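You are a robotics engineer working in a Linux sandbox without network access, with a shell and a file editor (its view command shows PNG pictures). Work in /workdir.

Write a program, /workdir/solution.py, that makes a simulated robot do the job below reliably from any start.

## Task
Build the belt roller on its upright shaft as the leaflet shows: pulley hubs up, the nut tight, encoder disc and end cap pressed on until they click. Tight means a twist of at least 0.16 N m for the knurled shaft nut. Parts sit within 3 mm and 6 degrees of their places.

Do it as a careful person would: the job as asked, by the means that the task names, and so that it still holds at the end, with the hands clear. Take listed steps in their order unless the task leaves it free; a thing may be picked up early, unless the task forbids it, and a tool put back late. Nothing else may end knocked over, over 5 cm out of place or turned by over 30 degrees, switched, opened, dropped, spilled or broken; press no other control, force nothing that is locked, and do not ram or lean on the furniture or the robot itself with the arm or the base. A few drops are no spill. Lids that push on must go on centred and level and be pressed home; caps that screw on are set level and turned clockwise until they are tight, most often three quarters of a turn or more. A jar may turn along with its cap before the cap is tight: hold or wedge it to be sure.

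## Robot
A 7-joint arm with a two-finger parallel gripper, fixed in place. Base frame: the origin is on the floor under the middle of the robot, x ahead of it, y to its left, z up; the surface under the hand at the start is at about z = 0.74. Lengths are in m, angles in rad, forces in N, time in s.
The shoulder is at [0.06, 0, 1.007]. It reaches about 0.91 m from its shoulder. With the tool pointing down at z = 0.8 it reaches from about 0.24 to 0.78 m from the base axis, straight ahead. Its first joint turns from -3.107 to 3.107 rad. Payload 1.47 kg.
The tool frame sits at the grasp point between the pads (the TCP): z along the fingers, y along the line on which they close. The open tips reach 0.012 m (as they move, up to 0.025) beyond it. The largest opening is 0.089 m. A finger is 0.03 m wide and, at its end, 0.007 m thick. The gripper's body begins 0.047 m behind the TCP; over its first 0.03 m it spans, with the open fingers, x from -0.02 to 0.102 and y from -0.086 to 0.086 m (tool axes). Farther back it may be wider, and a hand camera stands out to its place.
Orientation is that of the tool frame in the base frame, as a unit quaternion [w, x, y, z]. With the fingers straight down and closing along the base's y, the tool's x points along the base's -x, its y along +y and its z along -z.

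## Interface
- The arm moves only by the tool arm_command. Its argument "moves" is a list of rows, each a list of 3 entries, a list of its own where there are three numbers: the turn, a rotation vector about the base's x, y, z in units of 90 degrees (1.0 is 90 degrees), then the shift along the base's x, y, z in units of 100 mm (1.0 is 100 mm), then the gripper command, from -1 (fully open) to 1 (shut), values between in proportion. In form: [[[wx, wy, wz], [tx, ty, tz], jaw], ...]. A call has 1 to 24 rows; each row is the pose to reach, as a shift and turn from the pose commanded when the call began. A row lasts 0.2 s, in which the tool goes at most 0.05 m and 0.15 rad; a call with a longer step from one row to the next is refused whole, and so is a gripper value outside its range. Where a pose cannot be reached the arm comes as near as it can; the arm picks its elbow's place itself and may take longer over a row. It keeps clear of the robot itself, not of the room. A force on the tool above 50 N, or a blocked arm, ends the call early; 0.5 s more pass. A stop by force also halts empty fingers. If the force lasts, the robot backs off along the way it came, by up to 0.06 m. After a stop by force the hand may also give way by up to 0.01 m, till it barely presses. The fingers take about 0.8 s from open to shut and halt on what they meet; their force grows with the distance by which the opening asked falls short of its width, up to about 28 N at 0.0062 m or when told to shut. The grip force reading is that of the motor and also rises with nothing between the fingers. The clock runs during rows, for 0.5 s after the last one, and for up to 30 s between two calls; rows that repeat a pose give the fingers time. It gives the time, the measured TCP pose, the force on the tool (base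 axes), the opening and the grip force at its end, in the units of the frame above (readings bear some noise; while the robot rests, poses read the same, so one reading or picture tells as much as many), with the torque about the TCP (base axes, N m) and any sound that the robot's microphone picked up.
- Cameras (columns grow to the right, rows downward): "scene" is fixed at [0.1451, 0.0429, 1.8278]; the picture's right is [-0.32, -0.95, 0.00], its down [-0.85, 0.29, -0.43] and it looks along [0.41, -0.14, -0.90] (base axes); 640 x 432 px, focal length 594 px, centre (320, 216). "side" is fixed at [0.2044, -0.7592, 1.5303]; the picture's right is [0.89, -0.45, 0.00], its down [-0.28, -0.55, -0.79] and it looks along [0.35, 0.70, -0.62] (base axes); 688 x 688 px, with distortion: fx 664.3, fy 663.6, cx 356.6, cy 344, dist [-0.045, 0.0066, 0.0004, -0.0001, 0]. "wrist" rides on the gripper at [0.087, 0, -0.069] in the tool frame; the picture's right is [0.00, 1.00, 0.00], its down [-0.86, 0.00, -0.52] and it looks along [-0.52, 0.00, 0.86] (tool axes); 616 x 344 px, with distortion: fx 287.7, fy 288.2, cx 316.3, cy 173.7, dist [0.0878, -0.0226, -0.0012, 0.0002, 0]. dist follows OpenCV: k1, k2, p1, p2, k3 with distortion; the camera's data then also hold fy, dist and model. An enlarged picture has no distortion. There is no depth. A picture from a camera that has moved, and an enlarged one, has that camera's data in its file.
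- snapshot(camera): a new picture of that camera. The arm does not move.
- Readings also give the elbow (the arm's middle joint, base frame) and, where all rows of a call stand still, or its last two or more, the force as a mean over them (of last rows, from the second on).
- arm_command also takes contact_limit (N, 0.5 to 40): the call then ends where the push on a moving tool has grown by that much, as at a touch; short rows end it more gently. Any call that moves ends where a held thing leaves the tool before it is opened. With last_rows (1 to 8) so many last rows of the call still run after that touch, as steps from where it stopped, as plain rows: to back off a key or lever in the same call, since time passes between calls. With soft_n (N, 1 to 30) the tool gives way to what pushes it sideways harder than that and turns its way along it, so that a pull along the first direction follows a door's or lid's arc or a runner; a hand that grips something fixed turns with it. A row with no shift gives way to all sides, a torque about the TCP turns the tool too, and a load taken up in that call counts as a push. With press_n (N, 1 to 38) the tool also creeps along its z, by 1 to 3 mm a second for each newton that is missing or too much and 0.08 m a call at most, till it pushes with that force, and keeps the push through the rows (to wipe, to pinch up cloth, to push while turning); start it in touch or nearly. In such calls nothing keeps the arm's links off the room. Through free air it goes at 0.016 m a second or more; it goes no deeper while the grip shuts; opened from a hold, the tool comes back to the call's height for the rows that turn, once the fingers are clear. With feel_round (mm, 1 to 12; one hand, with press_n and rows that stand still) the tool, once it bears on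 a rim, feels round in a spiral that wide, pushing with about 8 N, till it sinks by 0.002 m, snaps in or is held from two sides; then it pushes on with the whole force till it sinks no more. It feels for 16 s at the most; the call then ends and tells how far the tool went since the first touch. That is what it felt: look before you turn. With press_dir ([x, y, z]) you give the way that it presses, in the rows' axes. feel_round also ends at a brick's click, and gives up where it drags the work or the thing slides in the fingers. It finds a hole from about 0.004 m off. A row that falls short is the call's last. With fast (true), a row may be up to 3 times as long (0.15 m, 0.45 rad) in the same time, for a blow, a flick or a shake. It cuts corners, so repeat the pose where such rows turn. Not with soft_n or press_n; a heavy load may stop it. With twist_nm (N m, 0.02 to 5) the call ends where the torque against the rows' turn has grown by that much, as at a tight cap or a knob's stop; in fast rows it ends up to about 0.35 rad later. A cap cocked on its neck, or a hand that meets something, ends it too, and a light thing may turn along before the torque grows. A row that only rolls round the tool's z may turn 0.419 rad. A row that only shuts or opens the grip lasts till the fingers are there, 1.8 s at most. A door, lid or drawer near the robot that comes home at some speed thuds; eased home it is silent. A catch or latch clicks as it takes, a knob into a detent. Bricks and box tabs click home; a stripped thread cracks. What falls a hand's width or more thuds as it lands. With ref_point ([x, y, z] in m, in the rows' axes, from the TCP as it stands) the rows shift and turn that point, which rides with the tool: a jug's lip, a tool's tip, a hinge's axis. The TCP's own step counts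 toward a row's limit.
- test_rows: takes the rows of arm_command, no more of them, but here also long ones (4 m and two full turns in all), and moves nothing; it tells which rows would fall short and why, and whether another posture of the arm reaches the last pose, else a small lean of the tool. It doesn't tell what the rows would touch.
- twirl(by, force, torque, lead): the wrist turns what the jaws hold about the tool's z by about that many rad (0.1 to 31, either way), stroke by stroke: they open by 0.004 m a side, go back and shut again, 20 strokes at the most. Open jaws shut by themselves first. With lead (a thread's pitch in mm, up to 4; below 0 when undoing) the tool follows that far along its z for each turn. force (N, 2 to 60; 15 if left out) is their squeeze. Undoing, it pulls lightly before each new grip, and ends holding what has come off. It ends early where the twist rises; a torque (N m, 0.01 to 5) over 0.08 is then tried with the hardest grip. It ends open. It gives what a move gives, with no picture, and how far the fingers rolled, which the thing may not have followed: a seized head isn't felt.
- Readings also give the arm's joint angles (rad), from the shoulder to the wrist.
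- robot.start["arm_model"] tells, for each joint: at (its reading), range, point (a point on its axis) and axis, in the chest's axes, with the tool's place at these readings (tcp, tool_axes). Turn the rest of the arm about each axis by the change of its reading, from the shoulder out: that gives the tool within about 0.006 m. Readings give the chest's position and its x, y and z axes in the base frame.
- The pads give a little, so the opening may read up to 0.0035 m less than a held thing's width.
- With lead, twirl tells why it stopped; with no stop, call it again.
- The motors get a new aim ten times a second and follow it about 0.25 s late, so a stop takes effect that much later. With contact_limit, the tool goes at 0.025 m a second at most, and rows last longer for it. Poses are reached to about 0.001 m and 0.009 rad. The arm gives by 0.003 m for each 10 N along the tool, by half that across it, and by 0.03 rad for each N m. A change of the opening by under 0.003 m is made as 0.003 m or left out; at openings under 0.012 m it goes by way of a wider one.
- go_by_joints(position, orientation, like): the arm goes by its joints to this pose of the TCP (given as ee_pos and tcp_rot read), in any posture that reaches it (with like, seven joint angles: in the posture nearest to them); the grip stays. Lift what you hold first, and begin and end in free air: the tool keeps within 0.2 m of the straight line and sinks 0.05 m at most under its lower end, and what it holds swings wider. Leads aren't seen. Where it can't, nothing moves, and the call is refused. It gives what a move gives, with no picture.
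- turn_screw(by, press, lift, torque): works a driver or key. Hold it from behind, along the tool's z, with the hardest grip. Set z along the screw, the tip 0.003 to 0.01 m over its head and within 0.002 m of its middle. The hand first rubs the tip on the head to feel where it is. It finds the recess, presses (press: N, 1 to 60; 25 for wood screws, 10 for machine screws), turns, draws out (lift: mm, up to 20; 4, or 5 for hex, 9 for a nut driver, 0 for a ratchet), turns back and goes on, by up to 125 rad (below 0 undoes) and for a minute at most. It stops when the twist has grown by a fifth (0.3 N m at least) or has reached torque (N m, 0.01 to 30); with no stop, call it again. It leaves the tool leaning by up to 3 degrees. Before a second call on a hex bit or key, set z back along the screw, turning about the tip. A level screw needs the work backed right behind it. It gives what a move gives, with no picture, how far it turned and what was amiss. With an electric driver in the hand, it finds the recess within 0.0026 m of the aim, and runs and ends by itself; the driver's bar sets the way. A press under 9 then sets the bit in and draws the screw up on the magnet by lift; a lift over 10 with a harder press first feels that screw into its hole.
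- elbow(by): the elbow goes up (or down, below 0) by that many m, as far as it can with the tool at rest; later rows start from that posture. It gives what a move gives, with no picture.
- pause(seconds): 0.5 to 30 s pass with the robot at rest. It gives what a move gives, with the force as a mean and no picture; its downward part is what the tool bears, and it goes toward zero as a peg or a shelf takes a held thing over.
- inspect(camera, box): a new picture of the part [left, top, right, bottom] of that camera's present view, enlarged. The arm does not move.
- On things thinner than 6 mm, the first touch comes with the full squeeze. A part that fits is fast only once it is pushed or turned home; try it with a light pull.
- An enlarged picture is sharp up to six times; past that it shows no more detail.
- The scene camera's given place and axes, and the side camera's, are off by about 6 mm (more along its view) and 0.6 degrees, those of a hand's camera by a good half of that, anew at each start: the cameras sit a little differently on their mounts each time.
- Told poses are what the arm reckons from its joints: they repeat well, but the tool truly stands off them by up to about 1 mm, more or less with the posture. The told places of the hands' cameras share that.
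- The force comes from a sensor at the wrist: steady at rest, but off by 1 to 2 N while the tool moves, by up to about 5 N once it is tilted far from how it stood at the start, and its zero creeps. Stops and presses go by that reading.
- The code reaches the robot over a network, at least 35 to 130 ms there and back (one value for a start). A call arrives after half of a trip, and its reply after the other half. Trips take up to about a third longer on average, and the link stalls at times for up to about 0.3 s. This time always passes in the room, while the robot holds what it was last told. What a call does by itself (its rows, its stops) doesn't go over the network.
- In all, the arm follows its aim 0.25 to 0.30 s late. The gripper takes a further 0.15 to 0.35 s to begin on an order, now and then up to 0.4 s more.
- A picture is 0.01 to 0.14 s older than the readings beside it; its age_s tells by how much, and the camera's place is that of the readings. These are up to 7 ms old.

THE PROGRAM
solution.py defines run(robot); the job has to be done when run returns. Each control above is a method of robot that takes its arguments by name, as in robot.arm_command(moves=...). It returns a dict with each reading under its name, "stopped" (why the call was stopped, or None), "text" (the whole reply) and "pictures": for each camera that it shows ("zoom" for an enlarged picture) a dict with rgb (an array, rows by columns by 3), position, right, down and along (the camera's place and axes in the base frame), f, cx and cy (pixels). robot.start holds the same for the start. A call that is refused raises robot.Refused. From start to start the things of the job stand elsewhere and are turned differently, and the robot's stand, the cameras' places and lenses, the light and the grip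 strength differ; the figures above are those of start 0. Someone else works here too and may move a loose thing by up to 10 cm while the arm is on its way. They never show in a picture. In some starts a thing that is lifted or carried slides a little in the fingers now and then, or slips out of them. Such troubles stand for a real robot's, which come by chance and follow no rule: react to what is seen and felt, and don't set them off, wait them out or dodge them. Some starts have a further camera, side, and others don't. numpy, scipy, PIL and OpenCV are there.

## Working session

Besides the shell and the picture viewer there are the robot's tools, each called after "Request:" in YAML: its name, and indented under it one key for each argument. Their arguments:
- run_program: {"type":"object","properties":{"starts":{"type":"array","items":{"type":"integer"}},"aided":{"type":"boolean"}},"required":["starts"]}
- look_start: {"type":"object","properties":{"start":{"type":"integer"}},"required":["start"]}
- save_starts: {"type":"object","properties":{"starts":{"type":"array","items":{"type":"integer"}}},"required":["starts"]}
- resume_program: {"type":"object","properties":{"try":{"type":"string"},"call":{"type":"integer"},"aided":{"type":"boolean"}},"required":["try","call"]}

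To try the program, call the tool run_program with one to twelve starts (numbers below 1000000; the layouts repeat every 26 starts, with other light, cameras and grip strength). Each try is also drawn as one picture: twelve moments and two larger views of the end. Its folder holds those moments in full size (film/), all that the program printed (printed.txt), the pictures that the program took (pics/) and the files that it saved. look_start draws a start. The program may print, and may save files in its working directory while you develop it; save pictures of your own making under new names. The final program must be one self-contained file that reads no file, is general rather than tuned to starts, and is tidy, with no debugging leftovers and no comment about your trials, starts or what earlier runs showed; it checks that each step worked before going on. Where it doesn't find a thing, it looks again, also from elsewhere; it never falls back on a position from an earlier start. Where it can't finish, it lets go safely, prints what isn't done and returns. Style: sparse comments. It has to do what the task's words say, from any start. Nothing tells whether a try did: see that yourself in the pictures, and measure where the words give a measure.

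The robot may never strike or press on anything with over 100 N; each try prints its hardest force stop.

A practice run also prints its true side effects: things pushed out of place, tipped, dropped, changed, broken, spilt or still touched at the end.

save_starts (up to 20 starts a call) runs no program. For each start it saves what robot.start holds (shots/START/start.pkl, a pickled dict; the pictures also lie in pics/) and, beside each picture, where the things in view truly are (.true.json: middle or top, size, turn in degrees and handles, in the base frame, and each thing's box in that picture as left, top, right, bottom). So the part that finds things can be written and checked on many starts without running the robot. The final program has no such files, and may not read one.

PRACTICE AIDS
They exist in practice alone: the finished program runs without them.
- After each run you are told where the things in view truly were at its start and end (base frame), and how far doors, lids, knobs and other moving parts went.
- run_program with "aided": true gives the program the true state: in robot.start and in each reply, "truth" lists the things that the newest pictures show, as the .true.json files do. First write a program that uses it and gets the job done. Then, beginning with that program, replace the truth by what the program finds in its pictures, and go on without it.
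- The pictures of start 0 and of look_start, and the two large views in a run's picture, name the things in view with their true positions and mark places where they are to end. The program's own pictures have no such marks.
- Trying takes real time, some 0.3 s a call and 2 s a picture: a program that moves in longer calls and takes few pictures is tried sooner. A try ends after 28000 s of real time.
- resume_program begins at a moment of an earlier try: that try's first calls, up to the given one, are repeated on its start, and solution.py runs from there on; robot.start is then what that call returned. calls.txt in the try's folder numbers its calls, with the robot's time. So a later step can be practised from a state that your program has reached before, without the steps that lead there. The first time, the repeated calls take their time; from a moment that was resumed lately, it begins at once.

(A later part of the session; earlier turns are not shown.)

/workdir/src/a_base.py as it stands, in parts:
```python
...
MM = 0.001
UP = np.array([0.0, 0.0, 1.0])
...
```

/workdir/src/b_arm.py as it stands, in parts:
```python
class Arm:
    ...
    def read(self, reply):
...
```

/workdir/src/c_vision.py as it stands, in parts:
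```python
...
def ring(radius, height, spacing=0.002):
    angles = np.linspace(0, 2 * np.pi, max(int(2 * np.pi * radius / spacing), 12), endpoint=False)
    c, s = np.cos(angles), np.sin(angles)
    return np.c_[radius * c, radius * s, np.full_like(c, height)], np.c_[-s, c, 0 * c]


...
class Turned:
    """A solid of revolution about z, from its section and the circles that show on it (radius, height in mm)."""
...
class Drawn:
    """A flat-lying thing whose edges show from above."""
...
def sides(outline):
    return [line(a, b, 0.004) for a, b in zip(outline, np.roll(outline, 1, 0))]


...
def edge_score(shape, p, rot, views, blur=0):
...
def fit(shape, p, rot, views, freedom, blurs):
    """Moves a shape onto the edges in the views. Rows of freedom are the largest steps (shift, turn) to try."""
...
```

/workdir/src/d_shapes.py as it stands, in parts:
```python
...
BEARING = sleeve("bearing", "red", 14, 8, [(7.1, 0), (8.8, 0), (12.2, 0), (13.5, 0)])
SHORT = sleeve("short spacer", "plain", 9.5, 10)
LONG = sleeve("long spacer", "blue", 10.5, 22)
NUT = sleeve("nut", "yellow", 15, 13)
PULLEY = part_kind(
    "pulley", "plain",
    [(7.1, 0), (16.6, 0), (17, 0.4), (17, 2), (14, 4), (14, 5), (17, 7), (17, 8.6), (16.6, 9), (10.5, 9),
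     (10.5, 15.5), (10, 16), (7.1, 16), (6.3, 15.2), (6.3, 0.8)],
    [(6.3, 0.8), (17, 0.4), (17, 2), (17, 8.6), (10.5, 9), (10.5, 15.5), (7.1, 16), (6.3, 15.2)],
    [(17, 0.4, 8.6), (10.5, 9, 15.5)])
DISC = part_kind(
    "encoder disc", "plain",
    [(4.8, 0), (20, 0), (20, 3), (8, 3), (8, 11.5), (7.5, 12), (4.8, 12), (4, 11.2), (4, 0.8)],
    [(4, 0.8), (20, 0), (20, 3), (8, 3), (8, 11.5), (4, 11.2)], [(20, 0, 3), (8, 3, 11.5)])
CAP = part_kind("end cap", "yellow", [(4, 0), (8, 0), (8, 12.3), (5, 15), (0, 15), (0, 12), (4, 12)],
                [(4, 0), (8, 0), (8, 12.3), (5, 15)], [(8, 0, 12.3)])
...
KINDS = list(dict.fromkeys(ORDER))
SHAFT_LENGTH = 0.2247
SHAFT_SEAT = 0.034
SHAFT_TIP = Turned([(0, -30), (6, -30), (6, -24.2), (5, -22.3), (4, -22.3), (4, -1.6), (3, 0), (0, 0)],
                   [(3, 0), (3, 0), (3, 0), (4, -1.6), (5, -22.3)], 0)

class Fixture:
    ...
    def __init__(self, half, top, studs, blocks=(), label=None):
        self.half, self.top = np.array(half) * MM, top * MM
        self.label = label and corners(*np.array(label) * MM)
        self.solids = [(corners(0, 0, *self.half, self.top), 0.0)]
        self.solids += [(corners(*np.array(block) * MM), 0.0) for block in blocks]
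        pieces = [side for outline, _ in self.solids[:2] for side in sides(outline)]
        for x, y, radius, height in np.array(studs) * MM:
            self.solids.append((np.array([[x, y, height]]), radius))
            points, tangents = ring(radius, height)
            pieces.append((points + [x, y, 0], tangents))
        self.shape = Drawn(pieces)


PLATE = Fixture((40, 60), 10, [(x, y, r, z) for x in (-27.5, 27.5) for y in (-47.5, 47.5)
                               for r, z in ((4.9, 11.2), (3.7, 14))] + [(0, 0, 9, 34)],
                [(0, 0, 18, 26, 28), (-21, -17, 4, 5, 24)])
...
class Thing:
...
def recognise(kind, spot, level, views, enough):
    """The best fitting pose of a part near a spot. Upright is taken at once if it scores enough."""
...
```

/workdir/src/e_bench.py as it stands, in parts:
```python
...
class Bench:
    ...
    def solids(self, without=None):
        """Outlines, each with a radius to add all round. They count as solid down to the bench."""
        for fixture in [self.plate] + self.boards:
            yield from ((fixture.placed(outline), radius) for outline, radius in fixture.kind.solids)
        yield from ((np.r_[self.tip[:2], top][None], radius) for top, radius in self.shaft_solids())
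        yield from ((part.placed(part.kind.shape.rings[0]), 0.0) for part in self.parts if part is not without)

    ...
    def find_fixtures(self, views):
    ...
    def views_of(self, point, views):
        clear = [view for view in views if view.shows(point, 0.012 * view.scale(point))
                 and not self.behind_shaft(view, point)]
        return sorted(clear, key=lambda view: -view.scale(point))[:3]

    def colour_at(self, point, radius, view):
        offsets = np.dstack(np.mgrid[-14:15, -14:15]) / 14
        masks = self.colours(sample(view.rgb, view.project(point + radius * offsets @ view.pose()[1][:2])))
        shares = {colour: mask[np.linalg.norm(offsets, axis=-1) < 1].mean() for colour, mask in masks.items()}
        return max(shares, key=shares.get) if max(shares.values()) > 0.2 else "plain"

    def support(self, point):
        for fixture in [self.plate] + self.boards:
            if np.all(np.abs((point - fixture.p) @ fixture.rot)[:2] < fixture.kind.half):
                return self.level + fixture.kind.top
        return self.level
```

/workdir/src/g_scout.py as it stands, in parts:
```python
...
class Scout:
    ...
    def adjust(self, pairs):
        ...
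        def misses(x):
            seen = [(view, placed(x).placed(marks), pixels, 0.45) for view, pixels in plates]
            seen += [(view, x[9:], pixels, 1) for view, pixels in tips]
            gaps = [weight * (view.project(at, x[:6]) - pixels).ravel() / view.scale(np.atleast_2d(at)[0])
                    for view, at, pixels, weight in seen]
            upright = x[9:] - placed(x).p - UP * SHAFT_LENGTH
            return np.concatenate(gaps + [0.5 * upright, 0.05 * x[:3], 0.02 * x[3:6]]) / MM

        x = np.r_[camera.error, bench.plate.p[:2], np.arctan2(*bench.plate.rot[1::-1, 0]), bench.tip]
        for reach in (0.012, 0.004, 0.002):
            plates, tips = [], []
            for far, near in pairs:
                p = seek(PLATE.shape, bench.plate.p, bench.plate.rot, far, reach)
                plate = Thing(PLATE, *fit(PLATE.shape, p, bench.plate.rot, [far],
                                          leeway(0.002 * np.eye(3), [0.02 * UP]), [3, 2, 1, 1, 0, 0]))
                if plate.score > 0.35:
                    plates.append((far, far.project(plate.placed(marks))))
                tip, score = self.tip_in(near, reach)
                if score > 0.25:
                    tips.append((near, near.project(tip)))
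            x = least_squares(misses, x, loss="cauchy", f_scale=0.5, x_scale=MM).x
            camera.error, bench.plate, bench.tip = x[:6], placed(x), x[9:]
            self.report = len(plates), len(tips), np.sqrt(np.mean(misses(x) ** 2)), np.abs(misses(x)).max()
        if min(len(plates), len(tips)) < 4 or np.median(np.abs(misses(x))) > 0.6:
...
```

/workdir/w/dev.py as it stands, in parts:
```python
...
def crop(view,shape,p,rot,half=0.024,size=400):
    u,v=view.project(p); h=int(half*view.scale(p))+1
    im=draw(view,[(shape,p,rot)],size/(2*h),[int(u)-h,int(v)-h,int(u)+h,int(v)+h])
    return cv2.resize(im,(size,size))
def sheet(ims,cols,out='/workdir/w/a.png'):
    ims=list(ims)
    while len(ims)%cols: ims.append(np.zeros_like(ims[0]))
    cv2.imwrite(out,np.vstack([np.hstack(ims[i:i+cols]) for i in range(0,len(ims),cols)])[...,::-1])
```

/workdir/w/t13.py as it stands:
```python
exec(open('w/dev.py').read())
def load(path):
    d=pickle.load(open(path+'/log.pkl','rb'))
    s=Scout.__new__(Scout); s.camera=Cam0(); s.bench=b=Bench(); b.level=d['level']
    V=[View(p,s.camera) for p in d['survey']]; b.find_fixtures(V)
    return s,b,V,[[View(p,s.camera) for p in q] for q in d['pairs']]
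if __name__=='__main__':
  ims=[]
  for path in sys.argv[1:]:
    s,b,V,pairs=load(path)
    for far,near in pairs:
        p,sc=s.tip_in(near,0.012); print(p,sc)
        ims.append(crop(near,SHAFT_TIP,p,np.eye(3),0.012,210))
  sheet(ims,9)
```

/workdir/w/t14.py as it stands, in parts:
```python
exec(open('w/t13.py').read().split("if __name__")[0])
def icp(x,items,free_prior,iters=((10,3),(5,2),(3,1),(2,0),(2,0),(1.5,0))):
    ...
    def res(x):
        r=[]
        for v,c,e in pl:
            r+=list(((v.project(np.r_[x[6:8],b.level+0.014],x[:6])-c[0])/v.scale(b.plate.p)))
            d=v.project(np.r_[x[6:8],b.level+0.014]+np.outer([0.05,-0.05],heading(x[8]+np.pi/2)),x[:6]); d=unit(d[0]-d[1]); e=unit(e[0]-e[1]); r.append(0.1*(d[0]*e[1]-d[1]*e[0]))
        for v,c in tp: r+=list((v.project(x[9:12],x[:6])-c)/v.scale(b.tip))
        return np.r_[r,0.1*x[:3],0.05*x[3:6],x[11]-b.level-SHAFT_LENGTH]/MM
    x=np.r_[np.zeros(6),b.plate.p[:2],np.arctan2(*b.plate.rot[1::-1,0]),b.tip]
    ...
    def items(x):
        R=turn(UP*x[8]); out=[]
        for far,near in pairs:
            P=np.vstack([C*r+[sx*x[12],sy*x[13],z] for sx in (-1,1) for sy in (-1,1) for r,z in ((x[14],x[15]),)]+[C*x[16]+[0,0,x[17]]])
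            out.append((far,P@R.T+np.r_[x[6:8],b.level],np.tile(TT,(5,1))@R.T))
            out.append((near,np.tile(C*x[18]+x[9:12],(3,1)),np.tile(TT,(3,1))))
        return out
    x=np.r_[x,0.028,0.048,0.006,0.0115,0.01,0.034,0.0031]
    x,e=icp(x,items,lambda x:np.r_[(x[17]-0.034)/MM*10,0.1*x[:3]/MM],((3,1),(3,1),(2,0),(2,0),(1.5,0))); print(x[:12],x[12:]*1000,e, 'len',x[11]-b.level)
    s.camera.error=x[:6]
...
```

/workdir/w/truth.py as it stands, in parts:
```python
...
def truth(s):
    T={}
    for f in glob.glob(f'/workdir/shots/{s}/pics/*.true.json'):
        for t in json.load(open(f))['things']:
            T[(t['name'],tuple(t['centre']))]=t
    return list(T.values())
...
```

Request:
run_program:
  starts: [0,27,29]

```text
start 0: the program ran to its end; ended at 83 s after 69 calls; force stops 0; side effects: none; picture: runs/023_start0/film.png
truly, at the start (base frame, m): ball bearing middle [0.472, -0.226, 0.744], turned -63.0 degrees; short spacer middle [0.518, 0.016, 0.745], turned 128.0 degrees; belt pulley middle [0.59, 0.228, 0.748], turned 149.0 degrees; belt pulley middle [0.446, -0.007, 0.748], turned -28.0 degrees; belt pulley middle [0.714, 0.053, 0.756], turned 46.0 degrees; long spacer middle [0.628, -0.422, 0.751], turned 159.0 degrees; belt pulley middle [0.564, 0.159, 0.748], turned -158.0 degrees; belt pulley middle [0.534, -0.124, 0.748], turned 177.0 degrees; belt pulley middle [0.397, 0.097, 0.748], turned -39.0 degrees; short spacer middle [0.733, -0.019, 0.745], turned 19.0 degrees; ball bearing middle [0.426, -0.104, 0.744], turned -44.0 degrees; knurled shaft nut middle [0.723, -0.129, 0.746], turned 4.0 degrees; encoder disc middle [0.515, 0.075, 0.746], turned -103.0 degrees; shaft end cap middle [0.571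, 0.051, 0.747], turned -111.0 degrees
truly, at the end (base frame, m): ball bearing middle [0.472, -0.226, 0.744], turned -63.0 degrees; short spacer middle [0.518, 0.016, 0.745], turned 128.0 degrees; belt pulley middle [0.59, 0.228, 0.748], turned 149.0 degrees; belt pulley middle [0.446, -0.007, 0.748], turned -28.0 degrees; belt pulley middle [0.714, 0.053, 0.756], turned 46.0 degrees; long spacer middle [0.628, -0.422, 0.751], turned 159.0 degrees; belt pulley middle [0.564, 0.159, 0.748], turned -158.0 degrees; belt pulley middle [0.534, -0.124, 0.748], turned 177.0 degrees; belt pulley middle [0.397, 0.097, 0.748], turned -39.0 degrees; short spacer middle [0.733, -0.019, 0.745], turned 19.0 degrees; ball bearing middle [0.426, -0.104, 0.744], turned -44.0 degrees; knurled shaft nut middle [0.723, -0.129, 0.746], turned 4.0 degrees; encoder disc middle [0.515, 0.075, 0.746], turned -103.0 degrees; shaft end cap middle [0.571, 0.051, 0.747], turned -111.0 degrees; leaflet middle [0.879, -0.207, 0.873], turned -90.0 degrees; spacer board middle [0.645, -0.265, 0.747], turned -90.0 degrees
plate [ 0.6324 -0.0578  0.74  ] 0.22382744451480566
level 0.7398
(9, 9, np.float64(0.6009770215261746), np.float64(2.1391903128373246)) err [-0.0025 -0.0007 -0.007  -0.0029  0.0027 -0.0032] plate [ 0.634  -0.0553  0.7398] tip [ 0.6341 -0.0551  0.9688] 82.3

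start 27: the program ran to its end; ended at 81 s after 68 calls; force stops 0; side effects: none; picture: runs/023_start27/film.png
truly, at the start (base frame, m): ball bearing middle [0.621, -0.017, 0.744], turned 19.0 degrees; short spacer middle [0.764, -0.089, 0.745], turned 128.0 degrees; belt pulley middle [0.6, -0.123, 0.748], turned -14.0 degrees; belt pulley middle [0.564, -0.037, 0.748], turned 113.0 degrees; belt pulley middle [0.532, -0.1, 0.748], turned -86.0 degrees; long spacer middle [0.662, -0.396, 0.751], turned -91.0 degrees; belt pulley middle [0.571, 0.25, 0.748], turned 145.0 degrees; belt pulley middle [0.802, 0.135, 0.748], turned -21.0 degrees; belt pulley middle [0.709, 0.064, 0.756], turned 78.0 degrees; short spacer middle [0.573, -0.196, 0.745], turned -60.0 degrees; ball bearing middle [0.729, -0.455, 0.744], turned -135.0 degrees; knurled shaft nut middle [0.679, -0.146, 0.746], turned -177.0 degrees; encoder disc middle [0.747, -0.017, 0.746], turned -137.0 degrees; shaft end cap middle [0.544, -0.269, 0.747], turned -16.0 degrees
truly, at the end (base frame, m): ball bearing middle [0.621, -0.017, 0.744], turned 19.0 degrees; short spacer middle [0.764, -0.089, 0.745], turned 128.0 degrees; belt pulley middle [0.6, -0.123, 0.748], turned -14.0 degrees; belt pulley middle [0.564, -0.037, 0.748], turned 113.0 degrees; belt pulley middle [0.532, -0.1, 0.748], turned -86.0 degrees; long spacer middle [0.662, -0.396, 0.751], turned -91.0 degrees; belt pulley middle [0.571, 0.25, 0.748], turned 145.0 degrees; belt pulley middle [0.802, 0.135, 0.748], turned -21.0 degrees; belt pulley middle [0.709, 0.064, 0.756], turned 78.0 degrees; short spacer middle [0.573, -0.196, 0.745], turned -60.0 degrees; ball bearing middle [0.729, -0.455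, 0.744], turned -135.0 degrees; knurled shaft nut middle [0.679, -0.146, 0.746], turned -177.0 degrees; encoder disc middle [0.747, -0.017, 0.746], turned -137.0 degrees; shaft end cap middle [0.544, -0.269, 0.747], turned -16.0 degrees; leaflet middle [0.916, -0.206, 0.873], turned -90.0 degrees; pulley board middle [0.695, 0.16, 0.747], turned -90.0 degrees
plate [ 0.6865 -0.0521  0.74  ] 0.21557860731903417
level 0.7397958333333333
(9, 9, np.float64(0.6499233215649695), np.float64(2.4048324049274026)) err [ 0.0017  0.0029  0.0069 -0.003  -0.0044  0.0005] plate [ 0.6837 -0.0571  0.7398] tip [ 0.6843 -0.0567  0.969 ] 80.3

start 29: the program ran to its end; ended at 76 s after 70 calls; force stops 0; side effects: none; picture: runs/023_start29/film.png
truly, at the start (base frame, m): ball bearing middle [0.539, -0.019, 0.744], turned 115.0 degrees; short spacer middle [0.737, -0.283, 0.75], turned -63.0 degrees; belt pulley middle [0.577, 0.207, 0.756], turned 36.0 degrees; belt pulley middle [0.402, 0.101, 0.748], turned 128.0 degrees; belt pulley middle [0.578, 0.415, 0.748], turned 157.0 degrees; long spacer middle [0.547, -0.124, 0.751], turned -144.0 degrees; belt pulley middle [0.524, 0.32, 0.748], turned -4.0 degrees; belt pulley middle [0.501, 0.058, 0.748], turned 25.0 degrees; belt pulley middle [0.627, 0.136, 0.748], turned -112.0 degrees; short spacer middle [0.544, -0.166, 0.745], turned 169.0 degrees; ball bearing middle [0.62, -0.114, 0.752], turned 132.0 degrees; knurled shaft nut middle [0.466, -0.14, 0.746], turned -179.0 degrees; encoder disc middle [0.772, 0.22, 0.746], turned 87.0 degrees; shaft end cap middle [0.711, 0.057, 0.747], turned 40.0 degrees
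truly, at the end (base frame, m): ball bearing middle [0.539, -0.019, 0.744], turned 115.0 degrees; short spacer middle [0.737, -0.283, 0.75], turned -63.0 degrees; belt pulley middle [0.577, 0.207, 0.756], turned 36.0 degrees; belt pulley middle [0.402, 0.101, 0.748], turned 128.0 degrees; belt pulley middle [0.578, 0.415, 0.748], turned 157.0 degrees; long spacer middle [0.547, -0.124, 0.751], turned -144.0 degrees; belt pulley middle [0.524, 0.32, 0.748], turned -4.0 degrees; belt pulley middle [0.501, 0.058, 0.748], turned 25.0 degrees; belt pulley middle [0.627, 0.136, 0.748], turned -112.0 degrees; short spacer middle [0.544, -0.166, 0.745], turned 169.0 degrees; ball bearing middle [0.62, -0.114, 0.752], turned 132.0 degrees; knurled shaft nut middle [0.466, -0.14, 0.746], turned -179.0 degrees; encoder disc middle [0.772, 0.22, 0.746], turned 87.0 degrees; shaft end cap middle [0.711, 0.057, 0.747], turned 40.0 degrees; pulley board middle [0.645, 0.26, 0.747], turned -90.0 degrees; leaflet middle [0.868, -0.157, 0.873], turned -88.0 degrees
plate [0.6336 0.0462 0.74  ] 0.21800489094030095
level 0.7398091666666666
(9, 9, np.float64(0.6414600014455477), np.float64(2.404304196503596)) err [ 0.0026  0.0022 -0.0071 -0.0088  0.0045  0.0006] plate [0.6355 0.0464 0.7398] tip [0.6356 0.0461 0.9692] 75.7
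```

```bash
cd /workdir && python - <<'E'
s=open('w/t14.py').read()
s=s.replace("x=np.r_[x,0.028,0.048,0.006,0.0115,0.01,0.034,0.0031]","x=np.r_[x,0.0275,0.0475,0.0049,0.0112,0.009,0.034,0.003]")
s=s.replace("x[11]-b.level-SHAFT_LENGTH]/MM","0.1*(x[11]-b.level-SHAFT_LENGTH)]/MM").replace("0.1*x[:3],0.05*x[3:6]","0.02*x[:3],0.02*x[3:6]").replace(",0.1*x[:3]/MM],((3,1)",",0.01*x[:3]/MM],((3,1)")
s=s.replace("pk=(M==","pk=(M>0.2)&(M==")
open('w/t14.py','w').write(s)
E
python w/t14.py runs/023_start0 runs/023_start27 runs/023_start29; grep -n "0.9647\|tip" w/e[5-7].py | head
```

```text
[-0.0029 -0.0031 -0.0038  0.0016  0.0007 -0.0024  0.6347 -0.0549  0.0059  0.634  -0.0551  0.9654] 0.1371182231931865
[-0.0023 -0.003  -0.004   0.0012  0.0035 -0.0029  0.634  -0.0552  0.0007  0.634  -0.0551  0.9655] [26.9992 46.9917  4.3643 12.9911  9.074  33.9902  3.004 ] 0.15635933552810788 len 0.22574314588921884
[(5.95, -24.4, 0.26), (4.95, -22.5, 0.26), (4.05, -22.4, 0.28), (3.95, -1.3, 0.22), (3.0, 0.0, 0.47)]
[(5.9, 10.2, 0.36), (2.7, 13.0, 0.33), (4.4, 13.0, 0.58), (2.0, 15.8, 0.52), (3.8, 16.0, 0.47)]
[(9.4, 27.6, 0.26), (9.0, 33.6, 0.45), (6.0, 34.0, 0.38)]
[-0.02  0.   -0.01][-0.01  0.02  0.01][0.2  0.04 0.  ][-0.04 -0.05  0.01][-0.09 -0.09 -0.01][-0.04  0.01  0.02][0.08 0.18 0.01][-0.01 -0.03  0.02][ 0.44  0.58 -0.11]
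[ 0.0017  0.0002  0.0105  0.0019 -0.0041  0.0003  0.6836 -0.057  -0.0008  0.6843 -0.0566  0.9652] 0.10030774324710258
[ 0.0018  0.0003  0.0102  0.0019 -0.0039  0.0012  0.684  -0.057   0.0007  0.6842 -0.0567  0.9653] [26.9569 46.8929  4.3942 13.1701  8.9817 33.9977  2.9911] 0.15953764172482074 len 0.225477154265886
[(5.95, -24.4, 0.29), (4.0, -22.5, 0.26), (4.95, -22.4, 0.3), (3.95, -1.3, 0.25), (3.0, 0.0, 0.52)]
[(5.8, 11.2, 0.33), (2.8, 13.2, 0.33), (4.4, 13.4, 0.54), (2.0, 16.2, 0.48), (3.8, 16.4, 0.44)]
[(9.4, 27.8, 0.25), (9.0, 34.0, 0.46), (6.0, 34.2, 0.36)]
[-0.   -0.1  -0.04][-0.15  0.03  0.01][ 0.09  0.05 -0.  ][-0.06 -0.11  0.  ][-0.04  0.03 -0.  ][ 0.04  0.08 -0.04][-0.05  0.02 -0.  ][ 0.02  0.01 -0.01][ 0.14 -0.04  0.07]
[ 0.0019 -0.0016 -0.0036  0.0029  0.0005  0.0012  0.6348  0.0471  0.0018  0.6356  0.0461  0.9654] 0.1475330429449485
[ 0.0026 -0.0006 -0.0038 -0.0035  0.0047  0.0013  0.6355  0.0463  0.001   0.6356  0.0461  0.9654] [26.9623 46.9129  4.3463 13.5918  9.0117 34.0001  3.017 ] 0.1549311182652767 len 0.22564027412157583
[(6.05, -37.3, 0.22), (6.0, -24.3, 0.25), (4.95, -22.5, 0.31), (4.0, -22.4, 0.26), (3.95, -1.3, 0.26), (3.0, 0.0, 0.52)]
[(5.8, 11.0, 0.32), (2.7, 13.4, 0.33), (4.3, 13.6, 0.58), (2.0, 16.2, 0.51)]
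[(9.5, 28.8, 0.27), (9.0, 34.0, 0.44), (6.0, 34.6, 0.38)]
[ 0.   -0.05 -0.02][ 0.01 -0.04 -0.02][-0.    0.05 -0.  ][ 0.05 -0.16 -0.06][0.3  0.18 0.02][-0.21  0.07  0.1 ][-0.01 -0.04 -0.  ][-0.01  0.03 -0.02][0.05 0.03 0.01]
w/e6.py:10:    shaft=np.array([0.6347,-0.0552,0.9647])
w/e6.py:27:        corner=np.array([-0.0155,0,tip_reach(d)])
w/e6.py:31:            p=foot-rot@np.array([0,0,tip_reach(d)]); p[2]+=0.0155*np.sin(lean)
```

```bash
cd /workdir && python - <<'E'
p='/workdir/src/d_shapes.py'; s=open(p).read()
s=s.replace("""SHAFT_TIP = Turned([(0, -30), (6, -30), (6, -24.2), (5, -22.3), (4, -22.3), (4, -1.6), (3, 0), (0, 0)],
                   [(3, 0), (3, 0), (3, 0), (4, -1.6), (5, -22.3)], 0)""","""SHAFT_TIP = Turned([(0, -30), (6, -30), (6, -24.4), (5, -22.4), (4, -22.4), (4, -1.3), (3, 0), (0, 0)],
                   [(3, 0)] * 3 + [(4, -1.3), (5, -22.4)], 0)""")
s=s.replace("SHAFT_LENGTH = 0.2247","SHAFT_LENGTH = 0.2253")
s=s.replace("""for x in (-27.5, 27.5) for y in (-47.5, 47.5)
                               for r, z in ((4.9, 11.2), (3.7, 14))] + [(0, 0, 9, 34)],""","""for x in (-27, 27) for y in (-47, 47)
                               for r, z in ((5.85, 10.8), (4.4, 13.1), (2, 16))] + [(0, 0, 9, 33.8)],""")
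s=s.replace("""        pieces = [side for outline, _ in self.solids[:2] for side in sides(outline)]
        for x""","""        outlines, rings = [side for outline, _ in self.solids[:2] for side in sides(outline)], []
        for x""")
s=s.replace("""            pieces.append((points + [x, y, 0], tangents))
        self.shape = Drawn(pieces)""","""            rings.append((points + [x, y, 0], tangents))
        self.shape, self.studs = Drawn(outlines + rings), Drawn(rings)""")
open(p,'w').write(s)
p='/workdir/src/g_scout.py'; s=open(p).read()
s=s.replace("plate = Thing(PLATE, *fit(PLATE.shape, p,","plate = Thing(PLATE, *fit(PLATE.studs, p,")
s=s.replace("[0.02 * UP]), [3, 2, 1, 1, 0, 0]))","[0.02 * UP]), [2, 1, 1, 0, 0]))")
s=s.replace("plate.score > 0.35","plate.score > 0.25")
s=s.replace("pixels, 0.45)","pixels, 0.6)").replace("[0.5 * upright, 0.05 * x[:3], 0.02 * x[3:6]]","[0.5 * upright, 0.03 * x[:3], 0.02 * x[3:6]]")
open(p,'w').write(s)
E
cat > w/t12.py <<'E'
exec(open('w/t13.py').read().split("if __name__")[0])
for path in sys.argv[1:]:
    s,b,V,pairs=load(path); t0=time.time()
    try: s.adjust(pairs)
    except Trouble as e: print(e)
    print(path[-12:],np.round(s.report,2),s.camera.error*1000,b.plate.p[:2],b.tip,round(time.time()-t0,1))
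    print('   ',np.round([edge_score(PLATE.studs,b.plate.p,b.plate.rot,[f]) for f,n in pairs],2),np.round([edge_score(SHAFT_TIP,b.tip,np.eye(3),[n]) for f,n in pairs],2))
    b.find_fixtures(V); print('   ',edge_score(PLATE.shape,b.plate.p,b.plate.rot,V),[(round(f.score,2),f.p[:2]) for f in b.boards])
E
python w/t12.py runs/023_start0 runs/023_start27 runs/023_start29
```

```text
s/023_start0 [9.   9.   0.1  0.63] [-2.3965 -3.0138 -4.0484  1.3675  3.204  -3.0602] [ 0.634  -0.0552] [ 0.634  -0.0551  0.9656] 0.7
    [0.48 0.47 0.51 0.44 0.46 0.45 0.47 0.45 0.46] [0.46 0.54 0.4  0.43 0.47 0.43 0.45 0.35 0.14]
    0.28519217601890706 [(np.float64(0.46), array([0.7175, 0.1455])), (np.float64(0.54), array([ 0.6444, -0.2658]))]
/023_start27 [9.   9.   0.09 0.3 ] [ 1.7756  0.3066 10.1048  1.8352 -3.8482  1.2876] [ 0.684 -0.057] [ 0.6842 -0.0567  0.9654] 0.7
    [0.46 0.41 0.43 0.39 0.5  0.38 0.46 0.43 0.39] [0.36 0.38 0.54 0.27 0.57 0.33 0.52 0.38 0.38]
    0.27888301852441016 [(np.float64(0.44), array([0.6932, 0.1577])), (np.float64(0.44), array([ 0.6934, -0.2666]))]
/023_start29 [9.   9.   0.09 0.27] [ 2.6455 -0.4457 -3.9182 -3.8682  4.6995  1.2959] [0.6356 0.0463] [0.6356 0.0461 0.9656] 0.7
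    [0.49 0.45 0.44 0.43 0.35 0.44 0.48 0.44 0.47] [0.52 0.49 0.43 0.21 0.31 0.28 0.42 0.53 0.53]
    0.29214795131045407 [(np.float64(0.5), array([0.6454, 0.2613])), (np.float64(0.49), array([ 0.663 , -0.1905]))]
```

```bash
cd /workdir && cat > w/t15.py <<'E'
exec(open('w/t13.py').read().split("if __name__")[0])
NAMES={'ball bearing':BEARING,'short spacer':SHORT,'long spacer':LONG,'belt pulley':PULLEY,'knurled shaft nut':NUT,'encoder disc':DISC,'shaft end cap':CAP}
np.set_printoptions(legacy='1.25')
for path in sys.argv[1:]:
    s,b,V,pairs=load(path); s.adjust(pairs); b.find_fixtures(V)
    T=truth(int(path.split('start')[1])%26)
    spots=[]
    for v in V:
        for c,p in b.spots(v):
            if not any(c==c2 and np.linalg.norm(p-p2)<0.008 for c2,p2 in spots): spots.append((c,p))
    t0=time.time(); R=[]
    for c,p in spots:
        near=b.views_of(p,V)
        if not near: continue
        for k in KINDS:
            if k.colour==c:
                part=recognise(k,p,b.support(p),near,0); R.append((part,b.colour_at(part.p,k.radius,near[0]),len(near)))
    print(path,len(spots),len(R),round(time.time()-t0,1))
    for t in T:
        c=np.array(t['centre']); m=[r for r in R if np.linalg.norm(r[0].p[:2]-c[:2])<0.012]
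        best={}
        for r,col,n in m:
            if r.score>best.get(r.kind.name,(0,))[0]: best[r.kind.name]=(round(float(r.score),2),col,n,((r.p-c)*1000).round(0).tolist())
        k=NAMES[t['name']].name
        print('  ',k,t['tilt'],best.get(k),{n:v[:2] for n,v in best.items() if n!=k})
    print('  false',sorted([(round(float(r.score),2),r.kind.name,col,r.p[:2].round(2).tolist()) for r,col,n in R if min(np.linalg.norm(r.p[:2]-t['centre'][:2]) for t in T)>0.012])[::-1][:4])
E
python w/t15.py runs/023_start0 runs/023_start27 runs/023_start29
```

```text
runs/023_start0 28 76 1.2
   bearing 0 (0.53, 'red', 2, [-1.0, -1.0, 0.0]) {'short spacer': (0.53, 'plain'), 'pulley': (0.38, 'red'), 'encoder disc': (0.34, 'red')}
   short spacer 0 (0.52, 'plain', 2, [-1.0, -0.0, 0.0]) {'pulley': (0.27, 'plain'), 'encoder disc': (0.18, 'plain')}
   pulley 0 (0.5, 'plain', 3, [-1.0, -0.0, 0.0]) {'short spacer': (0.45, 'plain'), 'encoder disc': (0.35, 'plain')}
   pulley 0 (0.51, 'plain', 2, [-1.0, -0.0, -0.0]) {'short spacer': (0.4, 'plain'), 'encoder disc': (0.35, 'plain')}
   pulley 0 (0.49, 'plain', 3, [-1.0, -0.0, -1.0]) {'short spacer': (0.41, 'plain'), 'encoder disc': (0.32, 'plain')}
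   long spacer 0 (0.64, 'blue', 1, [-1.0, -1.0, 6.0]) {'short spacer': (0.73, 'blue'), 'pulley': (0.48, 'blue')}
   pulley 0 (0.53, 'plain', 3, [-1.0, 0.0, 0.0]) {'short spacer': (0.41, 'plain'), 'encoder disc': (0.34, 'plain')}
   pulley 0 (0.56, 'plain', 3, [-1.0, -1.0, -0.0]) {'short spacer': (0.4, 'plain'), 'encoder disc': (0.33, 'plain')}
   pulley 0 (0.5, 'plain', 3, [-1.0, 0.0, -0.0]) {'short spacer': (0.45, 'plain'), 'encoder disc': (0.33, 'plain')}
   short spacer 0 (0.49, 'plain', 3, [-1.0, 0.0, 0.0]) {'pulley': (0.25, 'plain'), 'encoder disc': (0.16, 'plain')}
   bearing 0 (0.53, 'red', 3, [-0.0, -0.0, -1.0]) {'short spacer': (0.44, 'red'), 'pulley': (0.37, 'red'), 'encoder disc': (0.32, 'red')}
   nut 0 (0.65, 'yellow', 3, [-0.0, -0.0, 1.0]) {'end cap': (0.31, 'yellow'), 'short spacer': (0.26, 'yellow'), 'pulley': (0.29, 'yellow'), 'encoder disc': (0.26, 'yellow')}
   encoder disc 0 (0.28, 'plain', 3, [0.0, -1.0, 1.0]) {'short spacer': (0.27, 'plain'), 'pulley': (0.23, 'plain')}
   end cap 0 (0.68, 'yellow', 3, [-0.0, 0.0, 0.0]) {'nut': (0.23, 'yellow'), 'short spacer': (0.39, 'yellow'), 'pulley': (0.2, 'yellow'), 'encoder disc': (0.26, 'yellow')}
  false [(0.35, 'encoder disc', 'blue', [0.62, -0.43]), (0.14, 'encoder disc', 'plain', [0.65, -0.1]), (0.12, 'pulley', 'plain', [0.66, -0.1]), (0.07, 'short spacer', 'plain', [0.63, 0.02])]
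runs/023_start27 26 70 1.1
   bearing 0 (0.53, 'red', 2, [-1.0, -2.0, 0.0]) {'short spacer': (0.47, 'plain'), 'pulley': (0.34, 'red'), 'encoder disc': (0.28, 'plain')}
   short spacer 0 (0.46, 'plain', 3, [-1.0, -2.0, 1.0]) {'pulley': (0.29, 'plain'), 'encoder disc': (0.2, 'plain')}
   pulley 0 (0.48, 'plain', 3, [-1.0, -2.0, -1.0]) {'short spacer': (0.41, 'plain'), 'encoder disc': (0.29, 'plain')}
   pulley 0 (0.46, 'plain', 3, [-1.0, -2.0, -0.0]) {'short spacer': (0.41, 'plain'), 'encoder disc': (0.36, 'plain')}
   pulley 0 (0.53, 'plain', 3, [-1.0, -2.0, -0.0]) {'short spacer': (0.41, 'plain'), 'encoder disc': (0.33, 'plain')}
   long spacer 0 (0.37, 'blue', 1, [-1.0, -2.0, 4.0]) {'short spacer': (0.75, 'blue'), 'pulley': (0.45, 'blue'), 'encoder disc': (0.21, 'blue')}
   pulley 0 (0.46, 'plain', 3, [-1.0, -2.0, -1.0]) {'short spacer': (0.41, 'plain'), 'encoder disc': (0.37, 'plain')}
   pulley 0 (0.52, 'plain', 2, [-1.0, -2.0, -1.0]) {'short spacer': (0.38, 'plain'), 'encoder disc': (0.31, 'plain')}
   pulley 0 (0.43, 'plain', 3, [-1.0, -3.0, 1.0]) {'short spacer': (0.36, 'plain'), 'encoder disc': (0.31, 'plain')}
   short spacer 0 (0.56, 'plain', 3, [-1.0, -2.0, -1.0]) {'pulley': (0.29, 'plain'), 'encoder disc': (0.22, 'plain')}
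   bearing 0 (0.51, 'red', 2, [-1.0, -2.0, -2.0]) {'short spacer': (0.48, 'red'), 'pulley': (0.39, 'red'), 'encoder disc': (0.39, 'red')}
   nut 0 (0.46, 'plain', 2, [-0.0, -2.0, -1.0]) {'end cap': (0.33, 'plain'), 'short spacer': (0.22, 'plain'), 'pulley': (0.29, 'plain'), 'encoder disc': (0.23, 'plain')}
   encoder disc 0 (0.25, 'plain', 3, [-0.0, -2.0, 0.0]) {'short spacer': (0.23, 'plain'), 'pulley': (0.13, 'plain')}
   end cap 0 (0.67, 'yellow', 3, [-1.0, -2.0, 0.0]) {'nut': (0.25, 'yellow'), 'short spacer': (0.38, 'yellow'), 'pulley': (0.23, 'yellow'), 'encoder disc': (0.26, 'yellow')}
  false [(0.22, 'short spacer', 'plain', [0.65, -0.01]), (0.17, 'short spacer', 'yellow', [0.63, -0.27]), (0.15, 'short spacer', 'yellow', [0.63, 0.15]), (0.13, 'encoder disc', 'plain', [0.66, -0.01])]
runs/023_start29 33 88 1.4
   bearing 0 (0.52, 'red', 3, [0.0, 1.0, -0.0]) {'short spacer': (0.51, 'plain'), 'pulley': (0.34, 'plain'), 'encoder disc': (0.28, 'plain')}
   short spacer 39 (0.37, 'plain', 3, [1.0, 2.0, -3.0]) {'pulley': (0.15, 'plain'), 'encoder disc': (0.1, 'plain')}
   pulley 0 (0.45, 'plain', 3, [0.0, 1.0, 0.0]) {'short spacer': (0.38, 'plain'), 'encoder disc': (0.33, 'plain')}
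   pulley 0 (0.47, 'plain', 3, [1.0, 1.0, 0.0]) {'short spacer': (0.41, 'plain'), 'encoder disc': (0.3, 'plain')}
   pulley 0 (0.54, 'plain', 2, [1.0, 2.0, -1.0]) {'short spacer': (0.47, 'plain'), 'encoder disc': (0.33, 'plain')}
   long spacer 0 (0.62, 'blue', 3, [1.0, 2.0, -1.0]) {'short spacer': (0.46, 'blue'), 'pulley': (0.4, 'blue'), 'encoder disc': (0.24, 'blue')}
   pulley 0 (0.55, 'plain', 2, [1.0, 1.0, 0.0]) {'short spacer': (0.4, 'plain'), 'encoder disc': (0.31, 'plain')}
   pulley 0 (0.54, 'plain', 2, [0.0, 1.0, 0.0]) {'short spacer': (0.37, 'plain'), 'encoder disc': (0.35, 'plain')}
   pulley 0 (0.58, 'plain', 2, [1.0, 1.0, 0.0]) {'short spacer': (0.38, 'plain'), 'encoder disc': (0.3, 'plain')}
   short spacer 0 (0.49, 'plain', 3, [0.0, 1.0, 1.0]) {'pulley': (0.23, 'plain'), 'encoder disc': (0.16, 'plain')}
   bearing 0 (0.43, 'red', 3, [1.0, 1.0, -1.0]) {'short spacer': (0.43, 'plain'), 'pulley': (0.33, 'plain'), 'encoder disc': (0.28, 'plain')}
   nut 0 (0.57, 'yellow', 2, [0.0, 1.0, 1.0]) {'end cap': (0.34, 'yellow'), 'short spacer': (0.27, 'yellow'), 'pulley': (0.32, 'yellow'), 'encoder disc': (0.25, 'yellow')}
   encoder disc 0 (0.24, 'plain', 3, [2.0, 1.0, 3.0]) {'short spacer': (0.24, 'plain'), 'pulley': (0.25, 'plain')}
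   end cap 0 (0.7, 'yellow', 3, [1.0, 1.0, 0.0]) {'nut': (0.25, 'yellow'), 'short spacer': (0.42, 'yellow'), 'pulley': (0.21, 'yellow'), 'encoder disc': (0.27, 'yellow')}
  false [(0.14, 'short spacer', 'plain', [0.64, -0.0]), (0.11, 'pulley', 'plain', [0.64, -0.0]), (0.07, 'short spacer', 'plain', [0.66, 0.12]), (0.07, 'pulley', 'plain', [0.66, 0.13])]
```

```bash
cd /workdir && cat > w/t16.py <<'E'
exec(open('w/t13.py').read().split("if __name__")[0])
NAMES={'ball bearing':BEARING,'short spacer':SHORT,'long spacer':LONG,'belt pulley':PULLEY,'knurled shaft nut':NUT,'encoder disc':DISC,'shaft end cap':CAP}
ims=[]
for path in sys.argv[1:]:
    s,b,V,pairs=load(path); s.adjust(pairs); b.find_fixtures(V)
    T=truth(int(path.split('start')[1])%26)
    for j in (0,-1):
      for name,k in NAMES.items():
        t=[t for t in T if t['name']==name][0]; c=np.array(t['centre']); near=b.views_of(c,V)
        part=recognise(k,c,b.support(c),near,0)
        ims.append(crop(near[j],Drawn([ring(0.0001,0)]),part.p,part.rot,0.026,200))
sheet(ims,7)
E
python w/t16.py runs/023_start0 runs/023_start27 runs/023_start29
```

```text
(no output)
```

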